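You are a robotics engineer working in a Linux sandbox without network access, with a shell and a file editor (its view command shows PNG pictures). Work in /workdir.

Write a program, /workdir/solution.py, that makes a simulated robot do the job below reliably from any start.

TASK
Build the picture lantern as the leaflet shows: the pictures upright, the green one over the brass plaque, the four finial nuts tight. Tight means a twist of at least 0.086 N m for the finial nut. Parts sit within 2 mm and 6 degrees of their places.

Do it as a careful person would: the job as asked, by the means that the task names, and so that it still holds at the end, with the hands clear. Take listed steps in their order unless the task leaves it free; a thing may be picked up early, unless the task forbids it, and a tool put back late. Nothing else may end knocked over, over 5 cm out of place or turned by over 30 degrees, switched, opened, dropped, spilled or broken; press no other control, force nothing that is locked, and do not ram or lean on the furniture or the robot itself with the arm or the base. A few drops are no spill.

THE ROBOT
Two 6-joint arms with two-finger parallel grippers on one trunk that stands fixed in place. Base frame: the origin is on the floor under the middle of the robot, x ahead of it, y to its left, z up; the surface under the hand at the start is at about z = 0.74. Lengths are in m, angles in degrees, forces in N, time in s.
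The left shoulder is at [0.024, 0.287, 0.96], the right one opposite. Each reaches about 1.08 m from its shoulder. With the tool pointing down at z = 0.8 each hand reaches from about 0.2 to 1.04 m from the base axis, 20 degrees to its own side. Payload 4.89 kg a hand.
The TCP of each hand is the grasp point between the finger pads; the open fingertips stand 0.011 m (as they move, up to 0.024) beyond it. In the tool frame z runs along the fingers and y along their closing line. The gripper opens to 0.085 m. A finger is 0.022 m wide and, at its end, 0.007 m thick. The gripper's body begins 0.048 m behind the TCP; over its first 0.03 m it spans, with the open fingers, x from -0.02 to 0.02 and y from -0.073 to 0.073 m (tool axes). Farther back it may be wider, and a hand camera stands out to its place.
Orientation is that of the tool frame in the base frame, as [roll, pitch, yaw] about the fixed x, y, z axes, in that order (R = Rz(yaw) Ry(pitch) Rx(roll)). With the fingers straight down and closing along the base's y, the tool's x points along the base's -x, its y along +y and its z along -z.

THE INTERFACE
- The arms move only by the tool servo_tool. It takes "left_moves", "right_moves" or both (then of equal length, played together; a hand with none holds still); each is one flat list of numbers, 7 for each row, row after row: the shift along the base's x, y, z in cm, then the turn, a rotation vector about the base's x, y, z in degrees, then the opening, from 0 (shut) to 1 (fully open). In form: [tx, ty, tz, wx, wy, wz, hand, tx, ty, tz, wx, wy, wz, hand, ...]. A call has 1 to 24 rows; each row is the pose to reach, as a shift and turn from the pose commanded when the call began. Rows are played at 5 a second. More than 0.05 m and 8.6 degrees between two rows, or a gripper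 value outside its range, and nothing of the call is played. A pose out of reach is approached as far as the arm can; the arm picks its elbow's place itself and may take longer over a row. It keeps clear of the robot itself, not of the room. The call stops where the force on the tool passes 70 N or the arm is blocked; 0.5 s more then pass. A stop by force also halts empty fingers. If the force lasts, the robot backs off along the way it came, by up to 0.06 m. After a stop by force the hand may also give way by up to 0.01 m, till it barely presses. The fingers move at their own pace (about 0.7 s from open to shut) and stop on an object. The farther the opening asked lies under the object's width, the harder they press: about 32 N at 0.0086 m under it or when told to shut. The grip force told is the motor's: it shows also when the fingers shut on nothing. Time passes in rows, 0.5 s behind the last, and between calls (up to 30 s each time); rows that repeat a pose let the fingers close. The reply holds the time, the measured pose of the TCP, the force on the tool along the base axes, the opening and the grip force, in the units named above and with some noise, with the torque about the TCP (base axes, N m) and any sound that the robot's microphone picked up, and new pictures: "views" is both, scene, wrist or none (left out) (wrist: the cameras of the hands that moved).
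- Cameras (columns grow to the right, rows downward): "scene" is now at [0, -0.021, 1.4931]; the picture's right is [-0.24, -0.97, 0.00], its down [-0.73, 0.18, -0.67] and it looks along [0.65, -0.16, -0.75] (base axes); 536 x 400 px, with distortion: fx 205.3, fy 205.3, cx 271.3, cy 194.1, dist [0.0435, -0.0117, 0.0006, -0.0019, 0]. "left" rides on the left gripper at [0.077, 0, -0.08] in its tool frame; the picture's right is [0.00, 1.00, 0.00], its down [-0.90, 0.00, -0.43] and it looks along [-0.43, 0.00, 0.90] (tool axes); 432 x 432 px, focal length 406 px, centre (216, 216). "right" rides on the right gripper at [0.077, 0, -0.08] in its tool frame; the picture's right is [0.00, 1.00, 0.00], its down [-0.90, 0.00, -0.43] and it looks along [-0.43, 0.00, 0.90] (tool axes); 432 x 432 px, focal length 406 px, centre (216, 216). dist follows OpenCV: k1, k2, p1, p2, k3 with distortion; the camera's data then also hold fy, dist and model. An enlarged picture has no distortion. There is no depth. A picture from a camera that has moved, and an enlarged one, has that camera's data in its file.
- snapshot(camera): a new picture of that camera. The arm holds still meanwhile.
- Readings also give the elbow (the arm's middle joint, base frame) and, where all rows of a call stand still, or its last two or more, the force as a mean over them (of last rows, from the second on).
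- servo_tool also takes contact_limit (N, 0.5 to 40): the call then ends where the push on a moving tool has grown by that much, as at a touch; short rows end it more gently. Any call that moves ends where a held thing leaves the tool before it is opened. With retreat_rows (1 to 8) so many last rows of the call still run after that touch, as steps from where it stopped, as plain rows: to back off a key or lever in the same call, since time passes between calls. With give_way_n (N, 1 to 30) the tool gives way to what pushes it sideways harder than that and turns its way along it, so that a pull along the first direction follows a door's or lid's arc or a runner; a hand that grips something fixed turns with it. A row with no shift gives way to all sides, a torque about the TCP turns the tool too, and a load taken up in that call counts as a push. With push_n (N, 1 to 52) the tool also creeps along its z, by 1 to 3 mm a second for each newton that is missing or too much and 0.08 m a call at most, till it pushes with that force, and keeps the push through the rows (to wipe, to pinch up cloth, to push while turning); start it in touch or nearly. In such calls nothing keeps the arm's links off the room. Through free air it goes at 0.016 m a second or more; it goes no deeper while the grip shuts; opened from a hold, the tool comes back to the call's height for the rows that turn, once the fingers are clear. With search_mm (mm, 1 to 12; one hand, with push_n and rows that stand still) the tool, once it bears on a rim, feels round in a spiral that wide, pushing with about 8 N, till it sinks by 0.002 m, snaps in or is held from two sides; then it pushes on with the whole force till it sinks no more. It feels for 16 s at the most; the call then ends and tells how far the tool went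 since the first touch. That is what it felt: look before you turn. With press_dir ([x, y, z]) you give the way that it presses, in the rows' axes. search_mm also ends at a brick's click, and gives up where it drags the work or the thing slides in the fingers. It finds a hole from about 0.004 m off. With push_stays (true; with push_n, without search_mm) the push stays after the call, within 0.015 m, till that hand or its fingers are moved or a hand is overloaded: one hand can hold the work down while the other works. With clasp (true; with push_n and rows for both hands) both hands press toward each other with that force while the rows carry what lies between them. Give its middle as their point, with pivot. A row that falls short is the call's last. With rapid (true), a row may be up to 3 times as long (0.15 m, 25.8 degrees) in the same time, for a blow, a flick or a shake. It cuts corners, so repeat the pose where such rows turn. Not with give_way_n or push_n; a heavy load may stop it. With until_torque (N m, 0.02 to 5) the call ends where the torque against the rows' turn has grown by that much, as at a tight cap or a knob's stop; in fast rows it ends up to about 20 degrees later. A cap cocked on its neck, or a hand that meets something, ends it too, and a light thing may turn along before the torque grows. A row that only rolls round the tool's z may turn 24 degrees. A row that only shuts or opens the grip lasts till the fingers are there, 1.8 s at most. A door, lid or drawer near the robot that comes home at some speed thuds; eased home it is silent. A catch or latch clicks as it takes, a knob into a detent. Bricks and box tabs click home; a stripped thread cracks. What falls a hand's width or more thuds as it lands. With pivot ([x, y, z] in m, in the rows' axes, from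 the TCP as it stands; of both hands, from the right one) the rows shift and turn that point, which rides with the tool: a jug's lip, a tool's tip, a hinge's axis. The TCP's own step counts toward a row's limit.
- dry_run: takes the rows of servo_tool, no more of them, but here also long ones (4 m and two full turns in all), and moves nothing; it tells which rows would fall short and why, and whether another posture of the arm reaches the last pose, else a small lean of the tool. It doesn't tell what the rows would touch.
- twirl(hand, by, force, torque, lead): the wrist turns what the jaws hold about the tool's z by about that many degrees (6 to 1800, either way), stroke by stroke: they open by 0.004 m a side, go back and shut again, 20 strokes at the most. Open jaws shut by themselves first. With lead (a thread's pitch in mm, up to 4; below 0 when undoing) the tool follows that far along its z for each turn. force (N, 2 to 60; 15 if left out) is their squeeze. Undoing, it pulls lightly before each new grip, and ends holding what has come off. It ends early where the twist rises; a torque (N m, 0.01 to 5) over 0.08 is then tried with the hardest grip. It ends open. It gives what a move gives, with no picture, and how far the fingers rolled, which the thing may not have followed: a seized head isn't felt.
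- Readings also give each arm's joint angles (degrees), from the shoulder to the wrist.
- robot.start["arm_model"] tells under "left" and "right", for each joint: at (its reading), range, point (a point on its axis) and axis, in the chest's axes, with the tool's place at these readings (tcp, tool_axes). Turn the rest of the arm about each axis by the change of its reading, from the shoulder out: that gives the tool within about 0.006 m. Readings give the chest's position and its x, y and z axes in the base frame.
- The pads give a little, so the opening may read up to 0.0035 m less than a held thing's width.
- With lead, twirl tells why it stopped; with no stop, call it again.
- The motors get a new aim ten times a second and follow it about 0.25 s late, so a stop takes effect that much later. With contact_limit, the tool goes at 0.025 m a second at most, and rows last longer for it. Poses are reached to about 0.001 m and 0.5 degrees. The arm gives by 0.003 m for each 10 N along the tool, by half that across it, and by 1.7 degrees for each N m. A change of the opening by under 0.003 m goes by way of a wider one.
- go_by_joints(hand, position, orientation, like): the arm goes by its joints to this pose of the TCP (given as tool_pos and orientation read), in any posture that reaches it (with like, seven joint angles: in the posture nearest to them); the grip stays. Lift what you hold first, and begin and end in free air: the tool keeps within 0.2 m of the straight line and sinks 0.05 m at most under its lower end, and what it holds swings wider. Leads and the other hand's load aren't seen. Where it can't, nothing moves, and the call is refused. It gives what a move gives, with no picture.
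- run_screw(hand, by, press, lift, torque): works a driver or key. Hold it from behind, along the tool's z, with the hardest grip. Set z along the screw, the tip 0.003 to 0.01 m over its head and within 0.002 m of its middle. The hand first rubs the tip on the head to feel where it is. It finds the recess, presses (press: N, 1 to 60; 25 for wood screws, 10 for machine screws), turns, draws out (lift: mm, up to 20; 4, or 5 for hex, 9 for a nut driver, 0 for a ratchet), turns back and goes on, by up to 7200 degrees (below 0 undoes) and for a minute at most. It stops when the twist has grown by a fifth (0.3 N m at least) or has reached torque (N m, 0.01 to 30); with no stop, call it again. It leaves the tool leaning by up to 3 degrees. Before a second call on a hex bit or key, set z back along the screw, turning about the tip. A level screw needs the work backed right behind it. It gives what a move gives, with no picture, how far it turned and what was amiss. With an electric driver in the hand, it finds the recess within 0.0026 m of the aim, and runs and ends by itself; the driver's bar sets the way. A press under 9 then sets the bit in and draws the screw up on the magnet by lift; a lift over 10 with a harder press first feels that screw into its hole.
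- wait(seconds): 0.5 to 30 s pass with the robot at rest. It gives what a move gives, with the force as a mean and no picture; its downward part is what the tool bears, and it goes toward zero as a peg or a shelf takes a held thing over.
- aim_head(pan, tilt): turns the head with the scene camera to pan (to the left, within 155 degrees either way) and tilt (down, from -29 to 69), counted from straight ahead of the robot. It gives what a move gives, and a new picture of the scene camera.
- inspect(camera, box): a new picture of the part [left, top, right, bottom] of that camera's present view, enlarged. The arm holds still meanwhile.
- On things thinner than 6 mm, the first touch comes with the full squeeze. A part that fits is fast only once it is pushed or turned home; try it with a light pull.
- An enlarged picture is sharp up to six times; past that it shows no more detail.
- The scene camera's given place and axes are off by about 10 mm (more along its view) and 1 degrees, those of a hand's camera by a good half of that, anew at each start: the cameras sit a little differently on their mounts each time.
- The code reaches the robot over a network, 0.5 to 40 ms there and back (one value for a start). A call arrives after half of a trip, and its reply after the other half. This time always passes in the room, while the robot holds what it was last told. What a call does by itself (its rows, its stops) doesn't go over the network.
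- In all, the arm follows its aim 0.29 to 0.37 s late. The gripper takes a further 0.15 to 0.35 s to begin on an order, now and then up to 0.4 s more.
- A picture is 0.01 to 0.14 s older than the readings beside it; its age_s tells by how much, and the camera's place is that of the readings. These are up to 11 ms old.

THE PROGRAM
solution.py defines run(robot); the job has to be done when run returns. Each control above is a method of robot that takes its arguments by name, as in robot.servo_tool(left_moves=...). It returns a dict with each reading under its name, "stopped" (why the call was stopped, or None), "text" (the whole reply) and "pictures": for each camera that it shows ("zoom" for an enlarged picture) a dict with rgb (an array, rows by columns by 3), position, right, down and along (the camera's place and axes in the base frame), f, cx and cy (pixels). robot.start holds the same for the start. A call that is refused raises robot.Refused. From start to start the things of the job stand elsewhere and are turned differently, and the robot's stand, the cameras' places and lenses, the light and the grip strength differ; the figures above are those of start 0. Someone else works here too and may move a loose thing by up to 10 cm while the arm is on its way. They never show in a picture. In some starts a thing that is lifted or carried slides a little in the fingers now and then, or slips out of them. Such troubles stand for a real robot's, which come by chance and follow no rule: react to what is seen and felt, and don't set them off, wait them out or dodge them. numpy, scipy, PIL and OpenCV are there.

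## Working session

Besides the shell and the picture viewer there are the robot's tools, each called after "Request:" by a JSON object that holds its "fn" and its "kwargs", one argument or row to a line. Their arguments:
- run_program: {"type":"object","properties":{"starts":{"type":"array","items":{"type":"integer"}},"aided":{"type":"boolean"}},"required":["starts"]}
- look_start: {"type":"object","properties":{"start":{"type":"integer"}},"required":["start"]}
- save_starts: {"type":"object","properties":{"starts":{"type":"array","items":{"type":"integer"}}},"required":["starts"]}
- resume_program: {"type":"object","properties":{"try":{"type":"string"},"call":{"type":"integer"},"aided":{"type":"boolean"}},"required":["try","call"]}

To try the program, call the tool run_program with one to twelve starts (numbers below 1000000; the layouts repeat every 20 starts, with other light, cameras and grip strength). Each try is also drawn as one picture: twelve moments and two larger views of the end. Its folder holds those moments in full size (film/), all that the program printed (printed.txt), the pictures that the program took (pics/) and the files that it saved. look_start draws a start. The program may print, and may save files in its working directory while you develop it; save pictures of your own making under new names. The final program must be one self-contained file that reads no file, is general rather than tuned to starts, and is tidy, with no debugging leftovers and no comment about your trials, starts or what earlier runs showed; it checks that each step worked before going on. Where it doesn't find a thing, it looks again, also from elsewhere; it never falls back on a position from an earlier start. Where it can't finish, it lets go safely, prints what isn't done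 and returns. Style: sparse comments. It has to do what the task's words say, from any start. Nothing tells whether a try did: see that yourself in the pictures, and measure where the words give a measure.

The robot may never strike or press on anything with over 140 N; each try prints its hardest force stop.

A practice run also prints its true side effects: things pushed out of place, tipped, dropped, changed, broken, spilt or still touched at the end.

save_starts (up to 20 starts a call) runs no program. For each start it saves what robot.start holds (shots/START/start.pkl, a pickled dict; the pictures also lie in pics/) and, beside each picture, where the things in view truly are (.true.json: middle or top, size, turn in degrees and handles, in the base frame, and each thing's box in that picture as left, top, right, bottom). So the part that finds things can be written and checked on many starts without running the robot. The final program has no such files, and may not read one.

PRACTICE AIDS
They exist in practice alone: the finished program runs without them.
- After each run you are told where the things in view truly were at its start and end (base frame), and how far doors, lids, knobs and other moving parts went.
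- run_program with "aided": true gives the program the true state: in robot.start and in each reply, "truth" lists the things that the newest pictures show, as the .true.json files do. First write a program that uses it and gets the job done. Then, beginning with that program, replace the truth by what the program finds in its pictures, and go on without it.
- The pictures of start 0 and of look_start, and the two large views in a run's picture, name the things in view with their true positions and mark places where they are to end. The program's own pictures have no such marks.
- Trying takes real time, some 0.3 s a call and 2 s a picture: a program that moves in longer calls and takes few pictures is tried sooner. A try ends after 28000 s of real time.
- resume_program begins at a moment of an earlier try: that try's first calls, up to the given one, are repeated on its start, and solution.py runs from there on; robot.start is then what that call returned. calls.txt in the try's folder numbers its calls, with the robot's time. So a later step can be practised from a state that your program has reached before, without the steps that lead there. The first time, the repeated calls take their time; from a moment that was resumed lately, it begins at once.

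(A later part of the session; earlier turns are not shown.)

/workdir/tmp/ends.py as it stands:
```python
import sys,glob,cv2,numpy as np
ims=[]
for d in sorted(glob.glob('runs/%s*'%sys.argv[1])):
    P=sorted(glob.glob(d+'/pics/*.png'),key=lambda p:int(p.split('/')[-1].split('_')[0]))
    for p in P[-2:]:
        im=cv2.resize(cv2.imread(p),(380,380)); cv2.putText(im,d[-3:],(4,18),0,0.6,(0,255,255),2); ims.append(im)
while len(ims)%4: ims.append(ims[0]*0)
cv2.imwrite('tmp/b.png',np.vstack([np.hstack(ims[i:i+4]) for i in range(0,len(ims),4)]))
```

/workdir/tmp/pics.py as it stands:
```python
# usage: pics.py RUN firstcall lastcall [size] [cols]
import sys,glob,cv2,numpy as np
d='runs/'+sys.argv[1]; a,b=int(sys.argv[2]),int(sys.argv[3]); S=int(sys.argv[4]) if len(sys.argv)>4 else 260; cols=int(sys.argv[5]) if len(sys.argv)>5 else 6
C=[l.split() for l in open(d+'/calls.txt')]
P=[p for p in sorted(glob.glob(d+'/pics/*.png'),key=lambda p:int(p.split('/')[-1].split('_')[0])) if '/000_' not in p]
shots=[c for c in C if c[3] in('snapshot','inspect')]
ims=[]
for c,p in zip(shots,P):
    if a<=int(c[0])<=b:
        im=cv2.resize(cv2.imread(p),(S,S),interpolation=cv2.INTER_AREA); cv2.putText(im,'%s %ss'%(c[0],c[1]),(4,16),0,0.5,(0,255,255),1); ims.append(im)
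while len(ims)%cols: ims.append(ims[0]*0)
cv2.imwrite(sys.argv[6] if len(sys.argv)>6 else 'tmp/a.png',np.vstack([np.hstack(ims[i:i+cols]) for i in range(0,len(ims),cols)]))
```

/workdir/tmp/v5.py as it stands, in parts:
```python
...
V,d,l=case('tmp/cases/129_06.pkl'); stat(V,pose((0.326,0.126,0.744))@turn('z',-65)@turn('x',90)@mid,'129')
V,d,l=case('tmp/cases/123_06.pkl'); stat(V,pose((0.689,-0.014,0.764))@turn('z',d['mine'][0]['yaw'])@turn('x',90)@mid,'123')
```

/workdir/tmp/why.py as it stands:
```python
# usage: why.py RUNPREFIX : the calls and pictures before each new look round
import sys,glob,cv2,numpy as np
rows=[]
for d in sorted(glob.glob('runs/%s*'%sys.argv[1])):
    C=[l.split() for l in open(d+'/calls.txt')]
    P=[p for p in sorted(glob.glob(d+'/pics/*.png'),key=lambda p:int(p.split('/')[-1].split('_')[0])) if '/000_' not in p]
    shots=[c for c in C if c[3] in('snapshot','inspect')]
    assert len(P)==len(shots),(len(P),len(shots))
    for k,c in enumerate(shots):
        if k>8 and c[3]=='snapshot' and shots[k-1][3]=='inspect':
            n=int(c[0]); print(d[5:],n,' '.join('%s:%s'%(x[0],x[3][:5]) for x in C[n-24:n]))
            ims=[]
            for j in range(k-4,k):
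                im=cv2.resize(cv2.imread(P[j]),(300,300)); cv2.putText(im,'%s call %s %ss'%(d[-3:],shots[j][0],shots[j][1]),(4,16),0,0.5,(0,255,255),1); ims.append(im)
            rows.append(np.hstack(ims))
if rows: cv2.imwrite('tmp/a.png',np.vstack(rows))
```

Request:
{"fn": "run_program", "kwargs": {
  "starts": [210,211,212,213,214,215],
  "aided": false
}}

```text
start 210: the program ran to its end; ended at 1489 s after 444 calls; force stops 0; side effects: none; picture: runs/038_start210/film.png
truly, at the start (base frame, m): lantern base middle [0.695, -0.007, 0.799], turned -75.0 degrees; battery tea light middle [0.741, -0.319, 0.758], turned -29.0 degrees; diffuser tube middle [0.825, 0.067, 0.77], turned -95.0 degrees; corner post middle [0.819, -0.134, 0.792], turned -71.0 degrees; corner post middle [0.834, -0.176, 0.792], turned -71.0 degrees; corner post middle [0.849, -0.218, 0.792], turned -71.0 degrees; corner post middle [0.864, -0.261, 0.792], turned -71.0 degrees; spring panel middle [0.715, 0.245, 0.786], turned -10.0 degrees; summer panel middle [0.734, 0.347, 0.786], turned -10.0 degrees; autumn panel middle [0.706, 0.193, 0.786], turned -10.0 degrees; winter panel middle [0.725, 0.298, 0.786], turned -10.0 degrees; lantern roof middle [0.555, -0.19, 0.76], turned 26.0 degrees; finial nut middle [0.735, 0.104, 0.752], turned -135.0 degrees; finial nut middle [0.797, 0.123, 0.752], turned -80.0 degrees; finial nut middle [0.545, 0.221, 0.752], turned 79.0 degrees; finial nut middle [0.619, 0.203, 0.752], turned 52.0 degrees
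truly, at the end (base frame, m): lantern base middle [0.694, -0.006, 0.799], turned -78.0 degrees; corner post middle [0.647, 0.024, 0.8], turned -78.0 degrees; corner post middle [0.664, -0.054, 0.8], turned -78.0 degrees; corner post middle [0.743, -0.037, 0.8], turned 12.0 degrees; spring panel middle [0.656, -0.015, 0.801], turned -78.0 degrees; summer panel middle [0.703, -0.046, 0.801], turned 12.0 degrees; lantern roof middle [0.695, -0.006, 0.864], turned 12.0 degrees; finial nut middle [0.664, -0.054, 0.862], turned 98.0 degrees; finial nut middle [0.725, 0.042, 0.862], turned -93.0 degrees; finial nut middle [0.647, 0.025, 0.862], turned 70.0 degrees; finial nut middle [0.742, -0.037, 0.862], turned 38.0 degrees
The lantern is built.

start 211: the program ran to its end; ended at 1611 s after 520 calls; force stops 0; side effects: none; picture: runs/038_start211/film.png
truly, at the start (base frame, m): lantern base middle [0.616, 0.004, 0.799], turned -139.0 degrees; battery tea light middle [0.598, -0.125, 0.758], turned -86.0 degrees; diffuser tube middle [0.674, -0.143, 0.77], turned 49.0 degrees; corner post middle [0.605, -0.253, 0.792], turned -80.0 degrees; corner post middle [0.613, -0.297, 0.792], turned -80.0 degrees; corner post middle [0.621, -0.342, 0.792], turned -80.0 degrees; corner post middle [0.629, -0.386, 0.792], turned -80.0 degrees; spring panel middle [0.623, 0.181, 0.786], turned 8.0 degrees; summer panel middle [0.608, 0.284, 0.786], turned 8.0 degrees; autumn panel middle [0.631, 0.129, 0.786], turned 8.0 degrees; winter panel middle [0.616, 0.235, 0.786], turned 8.0 degrees; lantern roof middle [0.463, -0.236, 0.76], turned 38.0 degrees; finial nut middle [0.645, 0.383, 0.752], turned 79.0 degrees; finial nut middle [0.44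, 0.027, 0.752], turned 150.0 degrees; finial nut middle [0.501, -0.049, 0.752], turned 69.0 degrees; finial nut middle [0.537, 0.245, 0.752], turned 109.0 degrees
truly, at the end (base frame, m): lantern base middle [0.616, 0.002, 0.799], turned -142.0 degrees; corner post middle [0.672, -0.006, 0.8], turned -52.0 degrees; corner post middle [0.609, -0.055, 0.8], turned 128.0 degrees; corner post middle [0.623, 0.057, 0.8], turned 38.0 degrees; corner post middle [0.56, 0.008, 0.8], turned -52.0 degrees; spring panel middle [0.591, 0.032, 0.801], turned 38.0 degrees; summer panel middle [0.585, -0.024, 0.801], turned -52.0 degrees; autumn panel middle [0.641, -0.031, 0.801], turned 38.0 degrees; winter panel middle [0.648, 0.025, 0.801], turned -52.0 degrees; lantern roof middle [0.616, 0.001, 0.864], turned 38.0 degrees; finial nut middle [0.56, 0.008, 0.862], turned 90.0 degrees; finial nut middle [0.672, -0.006, 0.862], turned 164.0 degrees; finial nut middle [0.623, 0.057, 0.862], turned 85.0 degrees; finial nut middle [0.609, -0.055, 0.862], turned 122.0 degrees
The lantern is built.

start 212: the program ran to its end; ended at 1410 s after 414 calls; force stops 0; side effects: none; picture: runs/038_start212/film.png
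truly, at the start (base frame, m): lantern base middle [0.734, 0.041, 0.799], turned -80.0 degrees; battery tea light middle [0.63, -0.177, 0.758], turned -8.0 degrees; diffuser tube middle [0.75, -0.112, 0.77], turned 19.0 degrees; corner post middle [0.851, -0.214, 0.792], turned -121.0 degrees; corner post middle [0.828, -0.253, 0.792], turned -121.0 degrees; corner post middle [0.805, -0.291, 0.792], turned -121.0 degrees; corner post middle [0.782, -0.33, 0.792], turned -121.0 degrees; spring panel middle [0.773, 0.222, 0.786], turned -1.0 degrees; summer panel middle [0.776, 0.326, 0.786], turned -1.0 degrees; autumn panel middle [0.772, 0.17, 0.786], turned -1.0 degrees; winter panel middle [0.775, 0.277, 0.786], turned -1.0 degrees; lantern roof middle [0.619, -0.305, 0.76], turned 170.0 degrees; finial nut middle [0.613, 0.111, 0.752], turned -59.0 degrees; finial nut middle [0.668, 0.185, 0.752], turned -164.0 degrees; finial nut middle [0.616, 0.06, 0.752], turned -103.0 degrees; finial nut middle [0.519, 0.243, 0.752], turned -16.0 degrees
truly, at the end (base frame, m): lantern base middle [0.735, 0.044, 0.799], turned -84.0 degrees; corner post middle [0.701, 0.0, 0.8], turned -83.0 degrees; corner post middle [0.692, 0.079, 0.8], turned -174.0 degrees; corner post middle [0.78, 0.009, 0.8], turned -84.0 degrees; spring panel middle [0.696, 0.04, 0.801], turned -84.0 degrees; summer panel middle [0.74, 0.004, 0.801], turned 6.0 degrees; autumn panel middle [0.776, 0.049, 0.801], turned -83.0 degrees; winter panel middle [0.731, 0.084, 0.801], turned 7.0 degrees; lantern roof middle [0.736, 0.044, 0.864], turned -174.0 degrees; finial nut middle [0.691, 0.08, 0.862], turned -44.0 degrees; finial nut middle [0.78, 0.009, 0.862], turned 171.0 degrees; finial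 nut middle [0.7, 0.0, 0.862], turned -99.0 degrees; finial nut middle [0.771, 0.089, 0.862], turned -39.0 degrees
The lantern is built.

start 213: the program ran to its end; ended at 1475 s after 428 calls; force stops 0; side effects: none; picture: runs/038_start213/film.png
truly, at the start (base frame, m): lantern base middle [0.713, 0.061, 0.799], turned 65.0 degrees; battery tea light middle [0.55, 0.008, 0.758], turned -53.0 degrees; diffuser tube middle [0.646, 0.211, 0.77], turned -69.0 degrees; corner post middle [0.785, -0.064, 0.792], turned -91.0 degrees; corner post middle [0.784, -0.109, 0.792], turned -91.0 degrees; corner post middle [0.783, -0.154, 0.792], turned -91.0 degrees; corner post middle [0.782, -0.199, 0.792], turned -91.0 degrees; spring panel middle [0.719, 0.347, 0.786], turned -8.0 degrees; summer panel middle [0.733, 0.45, 0.786], turned -8.0 degrees; autumn panel middle [0.711, 0.296, 0.786], turned -8.0 degrees; winter panel middle [0.726, 0.401, 0.786], turned -8.0 degrees; lantern roof middle [0.618, -0.14, 0.76], turned -142.0 degrees; finial nut middle [0.603, 0.517, 0.752], turned 131.0 degrees; finial nut middle [0.839, 0.363, 0.752], turned -7.0 degrees; finial nut middle [0.609, 0.285, 0.752], turned 82.0 degrees; finial nut middle [0.505, 0.314, 0.752], turned -54.0 degrees
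truly, at the end (base frame, m): lantern base middle [0.713, 0.063, 0.799], turned 61.0 degrees; diffuser tube middle [0.712, 0.063, 0.79], turned -98.0 degrees; corner post middle [0.728, 0.009, 0.8], turned -119.0 degrees; corner post middle [0.697, 0.118, 0.8], turned 152.0 degrees; corner post middle [0.657, 0.048, 0.8], turned -119.0 degrees; spring panel middle [0.748, 0.044, 0.801], turned 61.0 degrees; summer panel middle [0.732, 0.098, 0.801], turned -29.0 degrees; autumn panel middle [0.677, 0.083, 0.801], turned 61.0 degrees; winter panel middle [0.693, 0.028, 0.801], turned -29.0 degrees; lantern roof middle [0.712, 0.063, 0.864], turned 151.0 degrees; finial nut middle [0.697, 0.118, 0.862], turned 72.0 degrees; finial nut middle [0.766, 0.079, 0.862], turned -70.0 degrees; finial nut middle [0.728, 0.009, 0.862], turned 33.0 degrees; finial nut middle [0.658, 0.048, 0.862], turned -109.0 degrees
The lantern is built.

start 214: the program ran to its end; ended at 1380 s after 426 calls; force stops 0; side effects: none; picture: runs/038_start214/film.png
truly, at the start (base frame, m): lantern base middle [0.738, 0.042, 0.799], turned 40.0 degrees; battery tea light middle [0.473, 0.23, 0.758], turned -71.0 degrees; diffuser tube middle [0.51, 0.115, 0.77], turned 38.0 degrees; corner post middle [0.776, -0.083, 0.792], turned -111.0 degrees; corner post middle [0.76, -0.125, 0.792], turned -111.0 degrees; corner post middle [0.744, -0.167, 0.792], turned -111.0 degrees; corner post middle [0.729, -0.209, 0.792], turned -111.0 degrees; spring panel middle [0.645, 0.237, 0.786], turned 7.0 degrees; summer panel middle [0.631, 0.34, 0.786], turned 7.0 degrees; autumn panel middle [0.651, 0.186, 0.786], turned 7.0 degrees; winter panel middle [0.637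, 0.292, 0.786], turned 7.0 degrees; lantern roof middle [0.535, -0.127, 0.76], turned -156.0 degrees; finial nut middle [0.621, 0.055, 0.752], turned -30.0 degrees; finial nut middle [0.592, 0.118, 0.752], turned 80.0 degrees; finial nut middle [0.536, -0.015, 0.752], turned 79.0 degrees; finial nut middle [0.721, 0.446, 0.752], turned 162.0 degrees
truly, at the end (base frame, m): lantern base middle [0.738, 0.045, 0.799], turned 33.0 degrees; battery tea light middle [0.738, 0.046, 0.774], turned -45.0 degrees; corner post middle [0.749, 0.101, 0.8], turned -56.0 degrees; corner post middle [0.793, 0.034, 0.8], turned -148.0 degrees; corner post middle [0.682, 0.057, 0.8], turned -147.0 degrees; corner post middle [0.726, -0.01, 0.8], turned -57.0 degrees; spring panel middle [0.759, 0.012, 0.801], turned 33.0 degrees; summer panel middle [0.771, 0.067, 0.801], turned -57.0 degrees; autumn panel middle [0.715, 0.078, 0.801], turned 33.0 degrees; winter panel middle [0.704, 0.024, 0.801], turned -57.0 degrees; lantern roof middle [0.737, 0.045, 0.864], turned -147.0 degrees; finial nut middle [0.793, 0.034, 0.862], turned -58.0 degrees; finial nut middle [0.726, -0.01, 0.862], turned 94.0 degrees; finial nut middle [0.749, 0.101, 0.862], turned 84.0 degrees; finial nut middle [0.682, 0.057, 0.862], turned 173.0 degrees
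The lantern is built.

start 215: the program ran to its end; ended at 1408 s after 405 calls; force stops 0; side effects: none; picture: runs/038_start215/film.png
truly, at the start (base frame, m): lantern base middle [0.699, 0.158, 0.799], turned -88.0 degrees; battery tea light middle [0.511, 0.189, 0.758], turned 165.0 degrees; diffuser tube middle [0.811, 0.148, 0.77], turned -158.0 degrees; corner post middle [0.74, -0.039, 0.792], turned -65.0 degrees; corner post middle [0.759, -0.08, 0.792], turned -65.0 degrees; corner post middle [0.778, -0.121, 0.792], turned -65.0 degrees; corner post middle [0.797, -0.162, 0.792], turned -65.0 degrees; spring panel middle [0.708, 0.318, 0.786], turned 3.0 degrees; summer panel middle [0.703, 0.422, 0.786], turned 3.0 degrees; autumn panel middle [0.711, 0.266, 0.786], turned 3.0 degrees; winter panel middle [0.705, 0.373, 0.786], turned 3.0 degrees; lantern roof middle [0.496, -0.007, 0.76], turned -53.0 degrees; finial nut middle [0.776, 0.379, 0.752], turned 42.0 degrees; finial nut middle [0.54, 0.26, 0.752], turned -165.0 degrees; finial nut middle [0.552, 0.471, 0.752], turned -108.0 degrees; finial nut middle [0.593, 0.321, 0.752], turned -178.0 degrees
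truly, at the end (base frame, m): lantern base middle [0.699, 0.161, 0.799], turned -93.0 degrees; battery tea light middle [0.7, 0.161, 0.774], turned 157.0 degrees; diffuser tube middle [0.7, 0.161, 0.79], turned -166.0 degrees; corner post middle [0.662, 0.203, 0.8], turned -3.0 degrees; corner post middle [0.658, 0.123, 0.8], turned -93.0 degrees; corner post middle [0.737, 0.119, 0.8], turned -3.0 degrees; spring panel middle [0.66, 0.163, 0.801], turned -93.0 degrees; summer panel middle [0.698, 0.12, 0.801], turned -3.0 degrees; autumn panel middle [0.74, 0.159, 0.801], turned -93.0 degrees; winter panel middle [0.702, 0.2, 0.801], turned -3.0 degrees; lantern roof middle [0.7, 0.161, 0.864], turned -93.0 degrees; finial nut middle [0.661, 0.203, 0.862], turned 14.0 degrees; finial nut middle [0.741, 0.199, 0.862], turned 169.0 degrees; finial nut middle [0.657, 0.123, 0.862], turned -144.0 degrees; finial nut middle [0.737, 0.119, 0.862], turned 151.0 degrees
The lantern is built.
```

```bash
cd /workdir; python3 tmp/why.py 038; python3 tmp/ends.py 038; for d in runs/038*; do echo $d $(grep -c twirl $d/calls.txt) twirls; done
```

```text
038_start210 291 268:inspe 269:inspe 270:go_by 271:servo 272:servo 273:servo 274:servo 275:servo 276:servo 277:inspe 278:inspe 279:servo 280:servo 281:inspe 282:servo 283:go_by 284:servo 285:inspe 286:servo 287:servo 288:servo 289:servo 290:servo 291:snaps
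038_start211 63 40:servo 41:inspe 42:servo 43:inspe 44:servo 45:inspe 46:servo 47:inspe 48:servo 49:inspe 50:servo 51:servo 52:servo 53:inspe 54:servo 55:go_by 56:servo 57:inspe 58:servo 59:servo 60:servo 61:servo 62:servo 63:snaps
runs/038_start210 12 twirls
runs/038_start211 12 twirls
runs/038_start212 12 twirls
runs/038_start213 12 twirls
runs/038_start214 12 twirls
runs/038_start215 12 twirls
```

View /workdir/tmp/b.png

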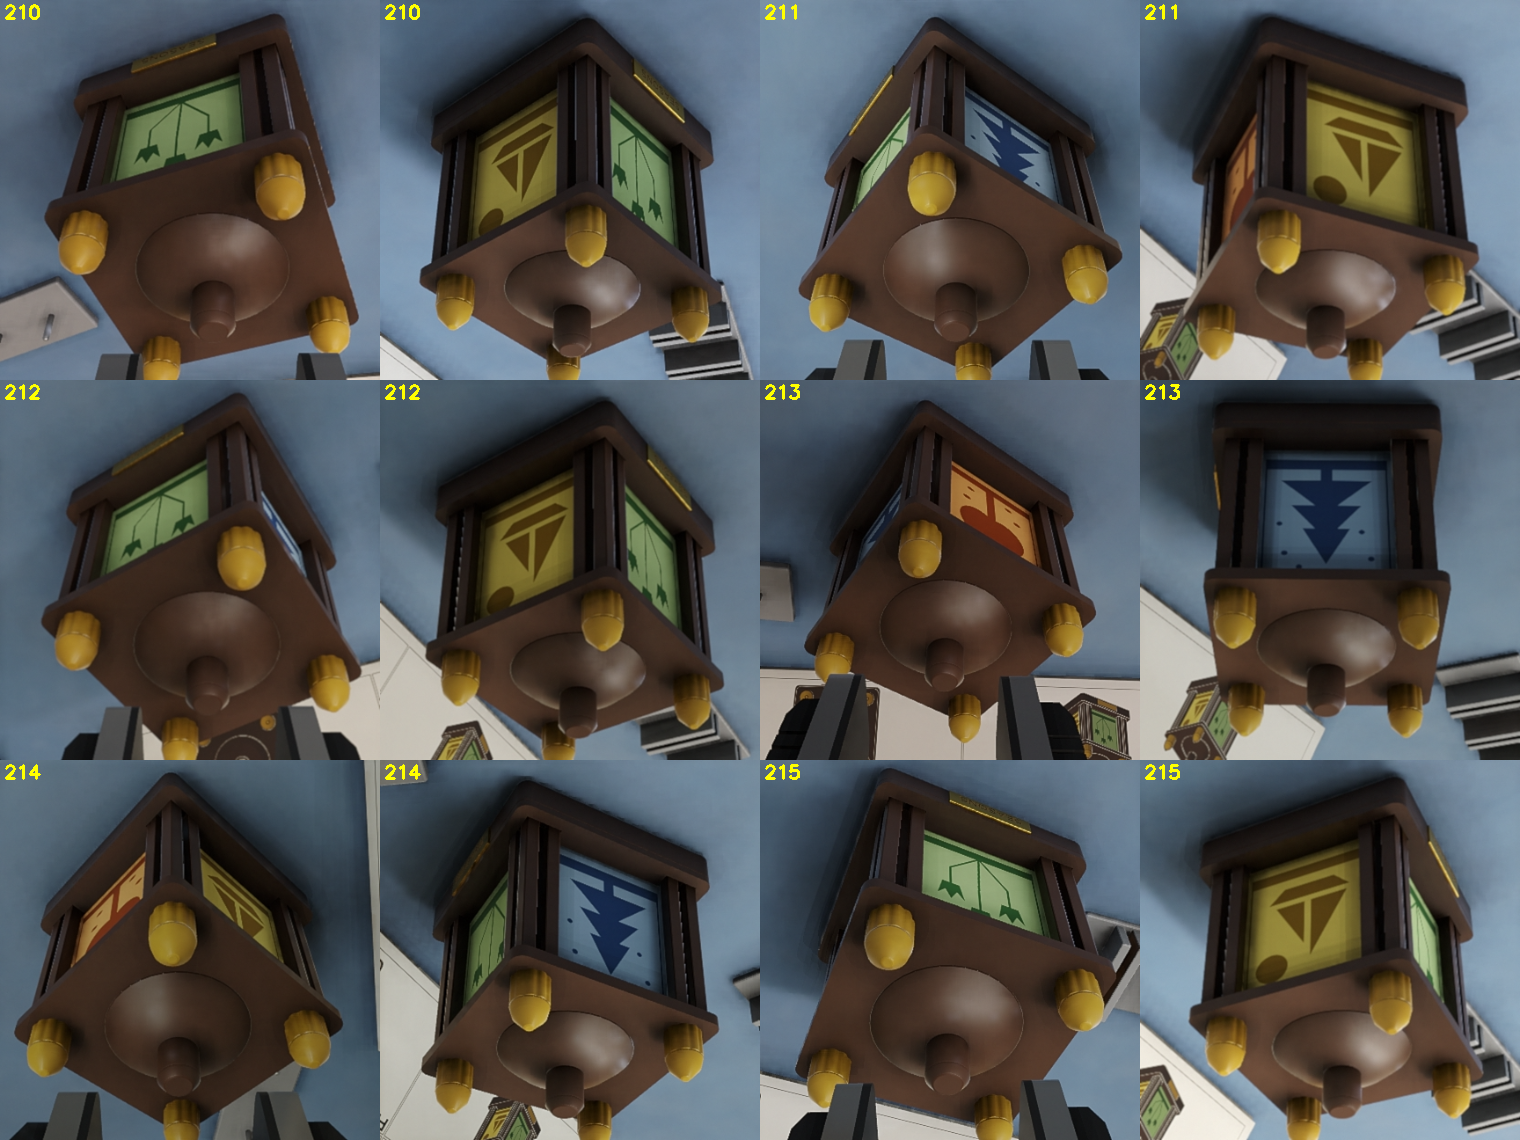

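View /workdir/tmp/a.png

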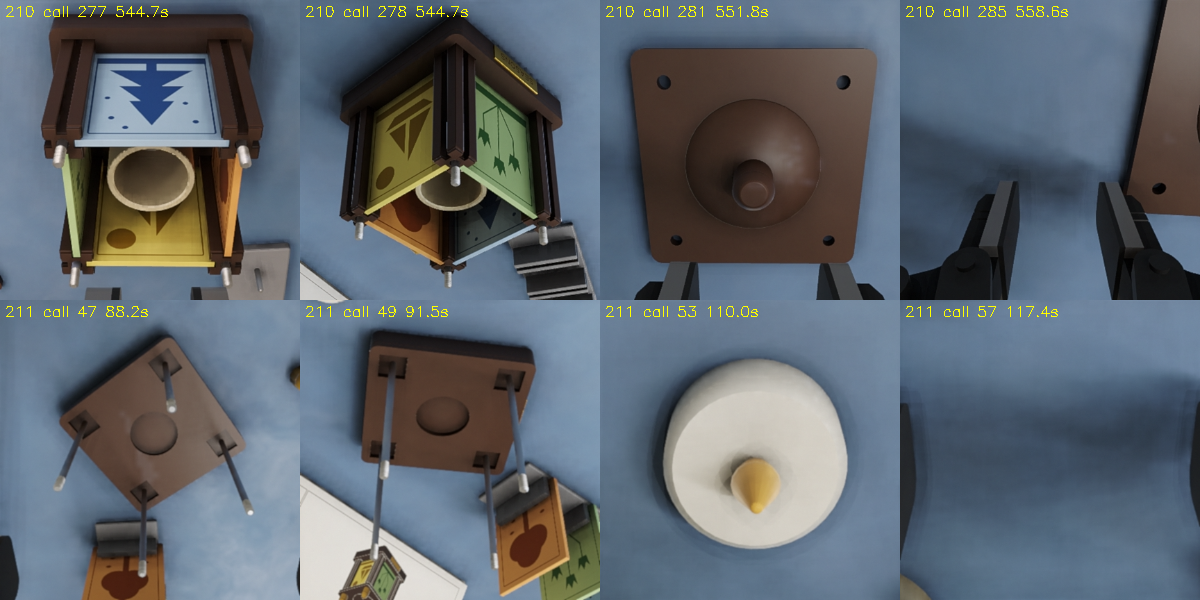

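```bash
cd /workdir && python3 tmp/pics.py 038_start211 80 520 130 12
```

```text
(no output)
```

View /workdir/tmp/a.png

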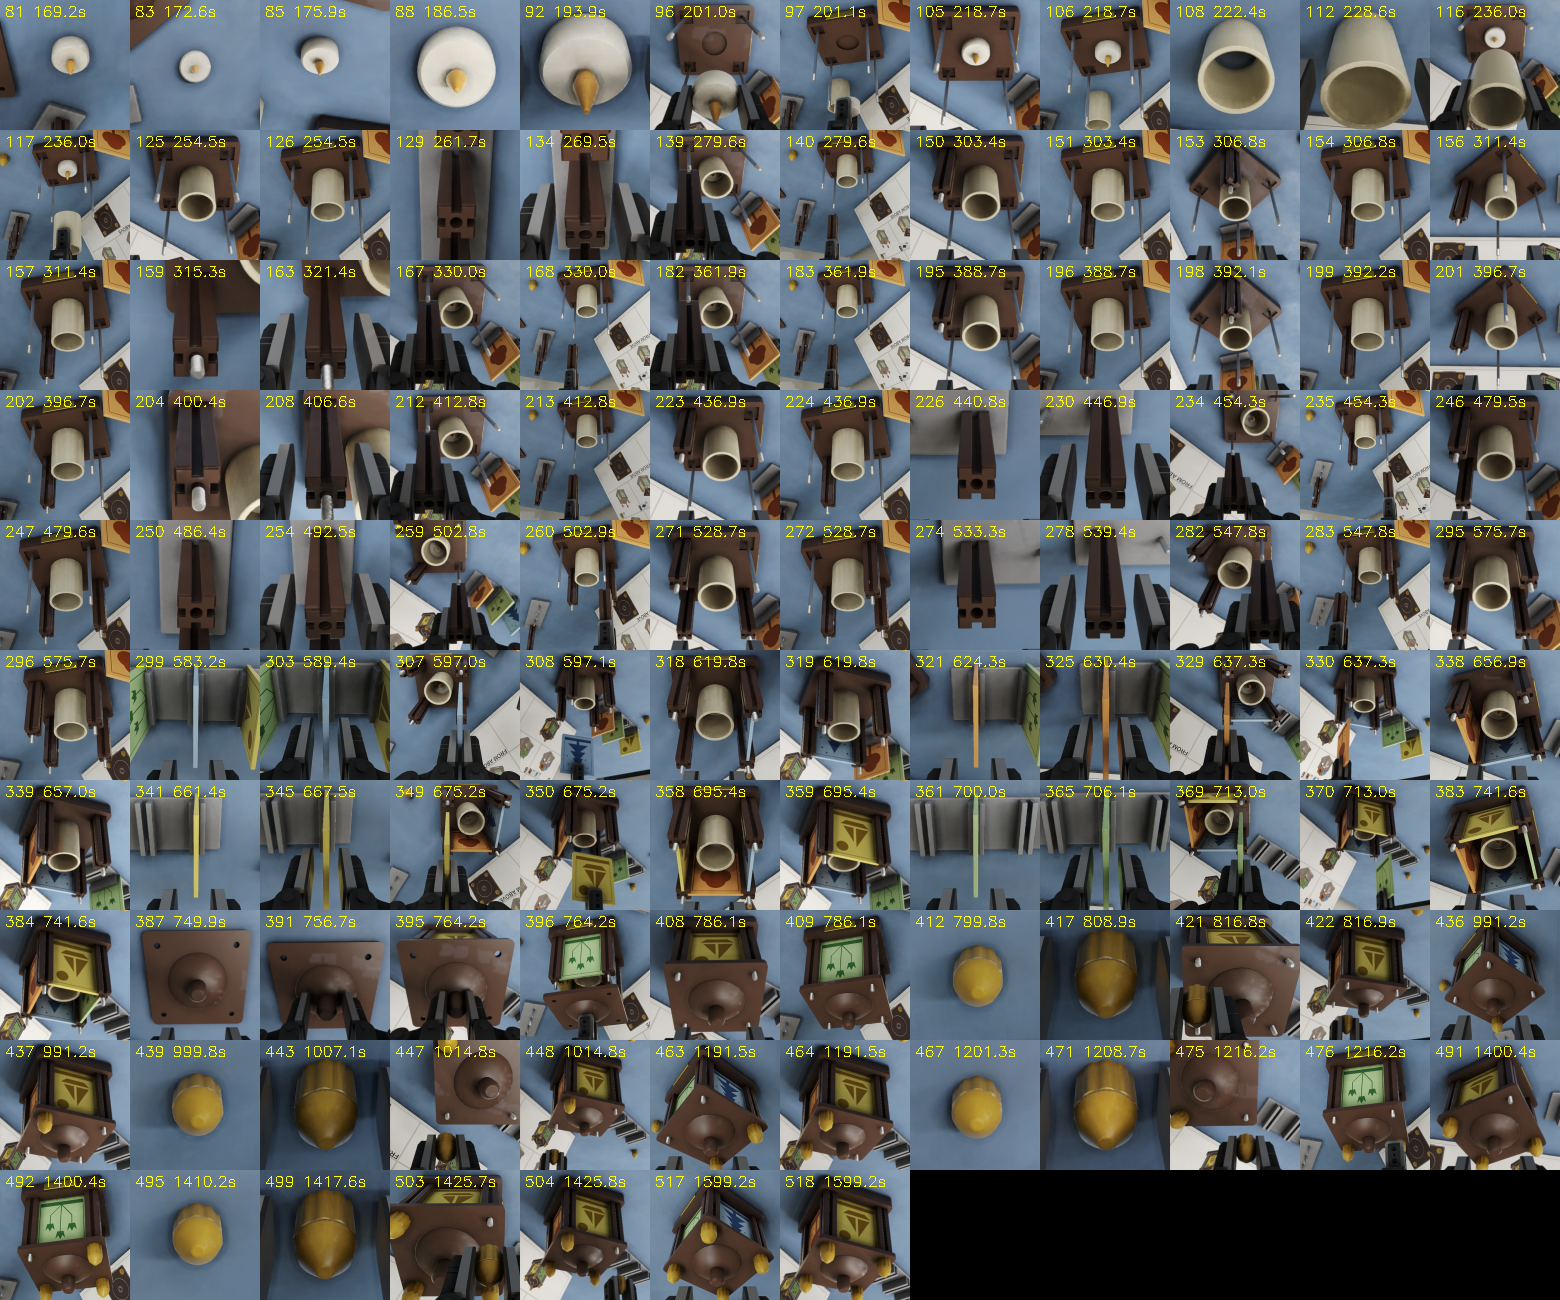

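```bash
cd /workdir && python3 - <<'E'
import glob,cv2,numpy as np
d='runs/038_start211'
C=[l.split() for l in open(d+'/calls.txt')]
P=[p for p in sorted(glob.glob(d+'/pics/*.png'),key=lambda p:int(p.split('/')[-1].split('_')[0])) if '/000_' not in p]
shots=[int(c[0]) for c in C if c[3] in('snapshot','inspect')]
M=dict(zip(shots,P))
ims=[]
for n in (150,195,223,159,204,163):
    im=cv2.resize(cv2.imread(M[n]),(520,520),interpolation=cv2.INTER_CUBIC); im=(255*(im/255.)**0.6).astype(np.uint8); cv2.putText(im,str(n),(4,16),0,0.6,(0,255,255),2); ims.append(im)
cv2.imwrite('tmp/a.png',np.vstack([np.hstack(ims[:3]),np.hstack(ims[3:])]))
E
sed -n 138,150p runs/038_start211/calls.txt | tr '\n' ';'; echo; sed -n 166,195p runs/038_start211/calls.txt | tr '\n' ';'; echo; sed -n 211,223p runs/038_start211/calls.txt | tr '\n' ';'; grep -h "not seated\|sits badly" runs/02[4-6]*/log.txt runs/03[01]*/log.txt | sort | uniq -c
```

```text
138 279.6 s servo_tool;139 279.6 s inspect;140 279.6 s inspect;141 281.3 s go_by_joints;142 284.2 s servo_tool;143 289.7 s servo_tool;144 291.6 s servo_tool;145 294.4 s servo_tool;146 297.3 s servo_tool;147 299.2 s servo_tool;148 300.9 s servo_tool;149 303.3 s servo_tool;150 303.4 s inspect;
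166 329.9 s servo_tool;167 330.0 s inspect;168 330.0 s inspect;169 331.6 s go_by_joints;170 333.3 s servo_tool;171 335.0 s servo_tool;172 336.7 s servo_tool;173 338.4 s servo_tool;174 340.1 s servo_tool;175 342.7 s servo_tool;176 348.2 s servo_tool;177 350.1 s servo_tool;178 353.0 s servo_tool;179 355.9 s servo_tool;180 360.2 s servo_tool;181 361.8 s servo_tool;182 361.9 s inspect;183 361.9 s inspect;184 363.6 s go_by_joints;185 365.3 s servo_tool;186 367.0 s servo_tool;187 369.7 s servo_tool;188 375.2 s servo_tool;189 377.1 s servo_tool;190 379.9 s servo_tool;191 382.8 s servo_tool;192 384.5 s servo_tool;193 386.2 s servo_tool;194 388.7 s servo_tool;195 388.7 s inspect;
211 412.7 s servo_tool;212 412.8 s inspect;213 412.8 s inspect;214 414.5 s go_by_joints;215 417.3 s servo_tool;216 422.8 s servo_tool;217 424.7 s servo_tool;218 427.9 s servo_tool;219 430.8 s servo_tool;220 432.5 s servo_tool;221 434.3 s servo_tool;222 436.8 s servo_tool;223 436.9 s inspect;      1 !! not seated 0.0018528474024263053
      1 !! not seated 0.0021035487189353663
      1 !! not seated 0.0022601841450134996
      1 !! not seated 0.0029040416995075313
      1 !! not seated 0.002905904682544813
      1 !! not seated 0.002968858189575818
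      1 !! not seated 0.0030327813382253765
      1 !! not seated 0.0030799717723495323
      1 !! not seated 0.00315642473192157
      1 !! not seated 0.0032749404489198497
      1 !! not seated 0.003428635346046538
      1 !! not seated 0.0037162687599801014
      1 !! not seated 0.004040660187202838
      1 !! not seated 0.004084574883369441
      1 !! not seated 0.011649373597576451
      1 !! not seated 0.014198474421092788
      1 !! not seated 0.0151818050906396
      1 !! not seated 0.015594203650511895
      1 !! not seated 0.01601484502660533
      1 !! not seated 0.018455151394380365
      1 !! not seated 0.019528794413606554
      1 !! not seated 0.020434633552617543
      1 !! not seated 0.021307756176471848
      1 !! not seated 0.021638648086815593
      1 !! not seated 0.022244822396231934
      1 !! not seated 0.02237952262994769
      1 !! not seated 0.022511695014791666
      1 !! not seated 0.022518866080168398
      1 !! not seated 0.022520012874760797
      1 !! not seated 0.022524646454998076
      1 !! not seated 0.02254079372394624
      1 !! not seated 0.02260229477061615
      1 !! not seated 0.02263474901226492
      1 !! not seated 0.02264327064418692
      1 !! not seated 0.022655640125426202
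      1 !! not seated 0.022685628879872022
      1 !! not seated 0.02270157122863048
      1 !! not seated 0.022705131645110233
      1 !! not seated 0.022705950991091628
      1 !! not seated 0.022706656666992897
      1 !! not seated 0.022709843977244626
      1 !! not seated 0.022722095409814846
      1 !! not seated 0.022726772435520903
      1 !! not seated 0.0227364665365567
      1 !! not seated 0.022751205608348868
      1 !! not seated 0.02275126120395965
      1 !! not seated 0.022762092522746746
      1 !! not seated 0.022772882532085315
      1 !! not seated 0.022778509047205242
      1 !! not seated 0.022790867781826596
      1 !! not seated 0.022811947364004714
      1 !! not seated 0.02281400865179095
      1 !! not seated 0.022822722731121514
      1 !! not seated 0.022833247199346207
      1 !! not seated 0.022840941133082215
      1 !! not seated 0.022846171140286087
      1 !! not seated 0.022851504017342927
      1 !! not seated 0.022853915828755178
      1 !! not seated 0.022870506634719345
      1 !! not seated 0.022871644573386862
      1 !! not seated 0.02288535887282228
      1 !! not seated 0.02288833904846488
      1 !! not seated 0.022890574181935186
      1 !! not seated 0.02289178922445323
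      1 !! not seated 0.02289398771260065
      1 !! not seated 0.022898590187680257
      1 !! not seated 0.022912428679448094
      1 !! not seated 0.022923819194553552
      1 !! not seated 0.0229279933976253
      1 !! not seated 0.022929238921022055
      1 !! not seated 0.022973225598396763
      1 !! not seated 0.022995717440194796
      1 !! not seated 0.02299573034154312
      1 !! not seated 0.02300502751974176
      1 !! not seated 0.023010178104614254
      1 !! not seated 0.0230229719612578
      1 !! not seated 0.023023446166717698
      1 !! not seated 0.023031263487230502
      1 !! not seated 0.0230313161597967
      1 !! not seated 0.023035451549276886
      1 !! not seated 0.023035559800039684
      1 !! not seated 0.02304217126114083
      1 !! not seated 0.023046342535664288
      1 !! not seated 0.02305189890517023
      1 !! not seated 0.023060720551065228
      1 !! not seated 0.023065708914339234
      1 !! not seated 0.0230663177328837
      1 !! not seated 0.023069104711021193
      1 !! not seated 0.023070922198438315
      1 !! not seated 0.02307477103521194
      1 !! not seated 0.023077813872323327
      1 !! not seated 0.023085893166273186
      1 !! not seated 0.02310043142014717
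      1 !! not seated 0.023110094365818012
      1 !! not seated 0.023111463817861888
      1 !! not seated 0.02311666190619599
      1 !! not seated 0.023119489690222816
      1 !! not seated 0.023139403493527833
      1 !! not seated 0.02315777900403526
      1 !! not seated 0.023159444294024945
      1 !! not seated 0.023162350291561884
      1 !! not seated 0.023174688219332995
      1 !! not seated 0.023175470407226895
      1 !! not seated 0.023179429110954053
      1 !! not seated 0.02318397966926511
      1 !! not seated 0.023185837252143293
      1 !! not seated 0.02318671321493304
      1 !! not seated 0.023208596465303044
      1 !! not seated 0.02321012801912592
      1 !! not seated 0.023234757607653145
      1 !! not seated 0.023235132889833365
      1 !! not seated 0.02323943806302986
      1 !! not seated 0.02324999813618156
      1 !! not seated 0.023266321869472528
      1 !! not seated 0.023275460066838782
      1 !! not seated 0.023280103851983203
      1 !! not seated 0.02328119765552783
      1 !! not seated 0.0232905292636163
      1 !! not seated 0.02330054019479766
      1 !! not seated 0.0233019283201642
      1 !! not seated 0.02330393073877801
      1 !! not seated 0.023308169663079914
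      1 !! not seated 0.0233089829291675
      1 !! not seated 0.023334196550441444
      1 !! not seated 0.023335283231970427
      1 !! not seated 0.023340276076953215
      1 !! not seated 0.023352641047034606
      1 !! not seated 0.023357355399969748
      1 !! not seated 0.023362434084465478
      1 !! not seated 0.02336279852289269
      1 !! not seated 0.02337431058985462
      1 !! not seated 0.023379483512647514
      1 !! not seated 0.02338377302858885
      1 !! not seated 0.023398698278365382
      1 !! not seated 0.023404784585281502
      1 !! not seated 0.023407638485398508
      1 !! not seated 0.02342761471415311
      1 !! not seated 0.023436521506115415
      1 !! not seated 0.023438027111093662
      1 !! not seated 0.02343871004100373
      1 !! not seated 0.02345829652735787
      1 !! not seated 0.02346326974179347
      1 !! not seated 0.02347103614893631
      1 !! not seated 0.023481617284694556
      1 !! not seated 0.023482400059904762
      1 !! not seated 0.02349917437331528
      1 !! not seated 0.02350524745111704
      1 !! not seated 0.023507022560617874
      1 !! not seated 0.023523899110033164
      1 !! not seated 0.0235250512518157
      1 !! not seated 0.02352901611922409
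      1 !! not seated 0.023533476455965374
      1 !! not seated 0.02354038549363524
      1 !! not seated 0.023550784378761458
      1 !! not seated 0.02356789367475276
      1 !! not seated 0.02357486984614421
      1 !! not seated 0.023576279243863518
      1 !! not seated 0.023576791924147078
      1 !! not seated 0.02359559571896419
      1 !! not seated 0.023598909339257013
      1 !! not seated 0.023602993494943658
      1 !! not seated 0.02360552825015172
      1 !! not seated 0.023609626164194597
      1 !! not seated 0.023615460113830977
      1 !! not seated 0.023626149784460315
      1 !! not seated 0.02362963152416131
      1 !! not seated 0.023631293554494892
      1 !! not seated 0.023644735944699513
      1 !! not seated 0.02365215920529229
      1 !! not seated 0.02365890659389358
      1 !! not seated 0.023664751087643654
      1 !! not seated 0.023666846704179845
      1 !! not seated 0.023672350491487304
      1 !! not seated 0.023685132841533396
      1 !! not seated 0.023703683809424336
      1 !! not seated 0.023716042548675098
      1 !! not seated 0.023726855239925015
      1 !! not seated 0.023727458264210632
      1 !! not seated 0.023755565936451672
      1 !! not seated 0.023761634108264595
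      1 !! not seated 0.023763290735602904
      1 !! not seated 0.02377013306815412
      1 !! not seated 0.023779220897967246
      1 !! not seated 0.0237821165714307
      1 !! not seated 0.02378282356545547
      1 !! not seated 0.02378631116927954
      1 !! not seated 0.023805725732049532
      1 !! not seated 0.023843815375841793
      1 !! not seated 0.023860864742899723
      1 !! not seated 0.023865557442727448
      1 !! not seated 0.023871149239104383
      1 !! not seated 0.023883966523911893
      1 !! not seated 0.02388706125900497
      1 !! not seated 0.023927999122017485
      1 !! not seated 0.023954130005984453
      1 !! not seated 0.02396132622869296
      1 !! not seated 0.02397388899053332
      1 !! not seated 0.024002624250527016
      1 !! not seated 0.024019368600665003
      1 !! not seated 0.02405943825872736
      1 !! not seated 0.02408224174220419
      1 !! not seated 0.024098452861992192
      1 !! not seated 0.024257969895982834
      1 !! not seated 0.02428458050780813
      1 !! not seated 0.024344476209639754
      1 !! not seated 0.024346213079499468
      1 !! not seated 0.0243533834036338
      1 !! not seated 0.024363569312746525
      1 !! not seated 0.024372777779263832
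      1 !! not seated 0.02438668453023496
      1 !! not seated 0.024397682428204837
      1 !! not seated 0.024435103870358632
      1 !! not seated 0.024483146156768498
      1 !! not seated 0.024533462987535448
      1 !! not seated 0.024568277903961655
      1 !! not seated 0.02459110367505124
      1 !! not seated 0.024606945639184086
      1 !! not seated 0.024612784804978638
      1 !! not seated 0.024625410931694902
      1 !! not seated 0.024648683884525235
      1 !! not seated 0.024678689390846276
      1 !! not seated 0.024688290772082233
      1 !! not seated 0.024714748817110888
      1 !! not seated 0.0247331155594126
      1 !! not seated 0.02474811433426527
      1 !! not seated 0.024750057201458064
      1 !! not seated 0.024798753190874434
      1 !! not seated 0.024824434161516917
      1 !! not seated 0.024843728182623592
      1 !! not seated 0.024862893579115086
      1 !! not seated 0.02487350005428568
      1 !! not seated 0.024913856642083232
      1 !! not seated 0.024921128265719017
      1 !! not seated 0.024994095715699882
      1 !! not seated 0.025004970035568563
      1 !! not seated 0.025055838606395264
      1 !! not seated 0.025063722235776353
      1 !! not seated 0.025175573635498827
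      1 !! not seated 0.025193653979902697
      1 !! not seated 0.02528346243101376
      1 !! not seated 0.026213790019847028
      1 !! not seated 0.026709115766756608
     58 !! sits badly
      8 FAULT sits badly blue panel
      7 FAULT sits badly green panel
      8 FAULT sits badly light
      7 FAULT sits badly nut
      8 FAULT sits badly post
      7 FAULT sits badly roof
      8 FAULT sits badly tube
```

View /workdir/tmp/a.png

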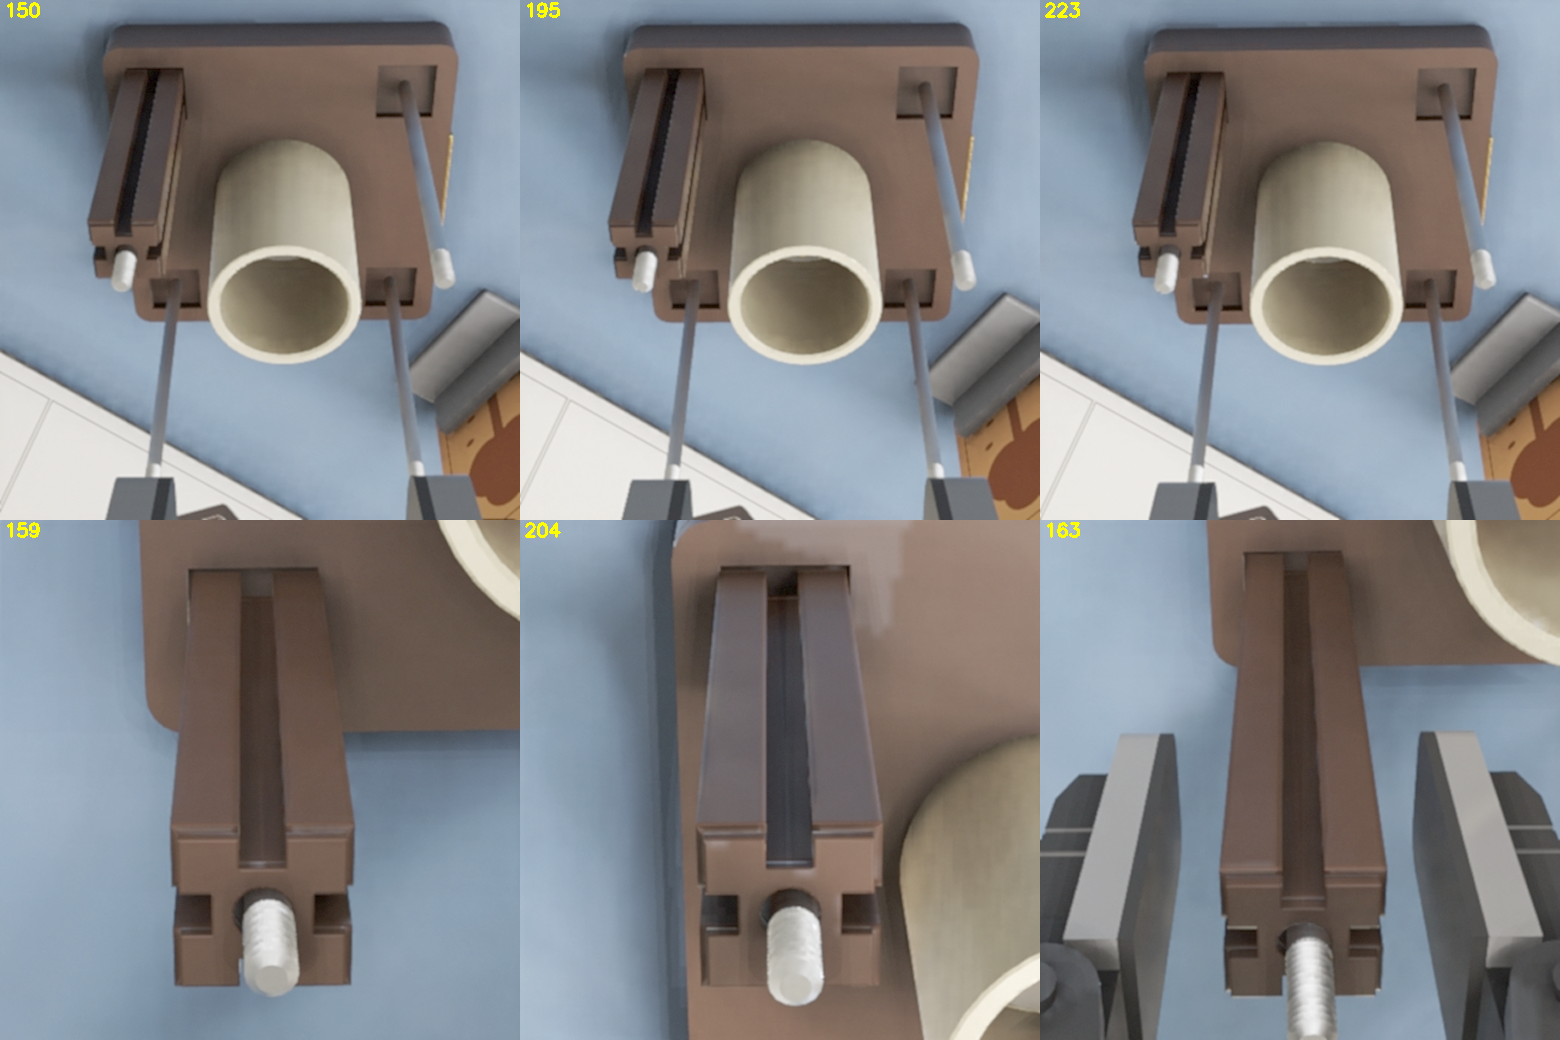

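```bash
cd /workdir && grep -c "not seated" runs/02[4-6]*/log.txt runs/03[01]*/log.txt | sed 's/runs.//; s/.log.txt//' | tr '\n' ' '; echo; grep -H "!! DROP" runs/*/log.txt | sed 's/runs.//; s/.log.txt:!! DROP//; s/call.*//' | awk '$NF>0.6' | tr '\n' ';'; echo; for t in 152 153 154 155; do echo $t $(grep "saved" runs/030_start$t/log.txt | awk '{printf "%s@%s ",$3,$6}'); done
```

```text
024_start136:1 024_start137:96 024_start138:35 024_start139:96 025_start140:6 025_start141:0 025_start142:0 025_start143:0 026_start144:0 026_start145:0 026_start146:0 026_start147:0 026_start148:0 026_start149:0 026_start150:1 026_start151:0 030_start152:0 030_start153:0 030_start154:0 030_start155:0 030_start156:1 030_start157:0 031_start158:0 031_start159:2 031_start160:0 031_start161:0 031_start162:4 031_start163:0 
031_start159 nut 0.65 ;031_start160 roof 0.68 ;031_start163 post 0.75 ;031_start163 green panel 0.65 ;
152 ready@50 built1@71 built2@91 built3@113 built4@137 built5@161 built6@185 built7@207 built8@231 built9@256 built10@279 built11@301 built12@329 built13@354 built14@379 built15@404
153 ready@55 built1@76 built2@97 built3@120 built4@142 built5@165 built6@187 built7@208 built8@228 built9@250 built10@271 built11@294 built12@323 built13@348 built14@378 built15@404
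154 ready@50 built1@72 built2@93 built3@121 built4@145 built5@168 built6@190 built7@214 built8@234 built9@255 built10@278 built11@302 built12@336 built13@362 built14@388 built15@414
155 ready@50 built1@71 built2@91 built3@115 built4@139 built5@161 built6@186 built7@207 built8@228 built9@262 built10@283 built11@304 built12@330 built13@355 built14@380 built15@407
```

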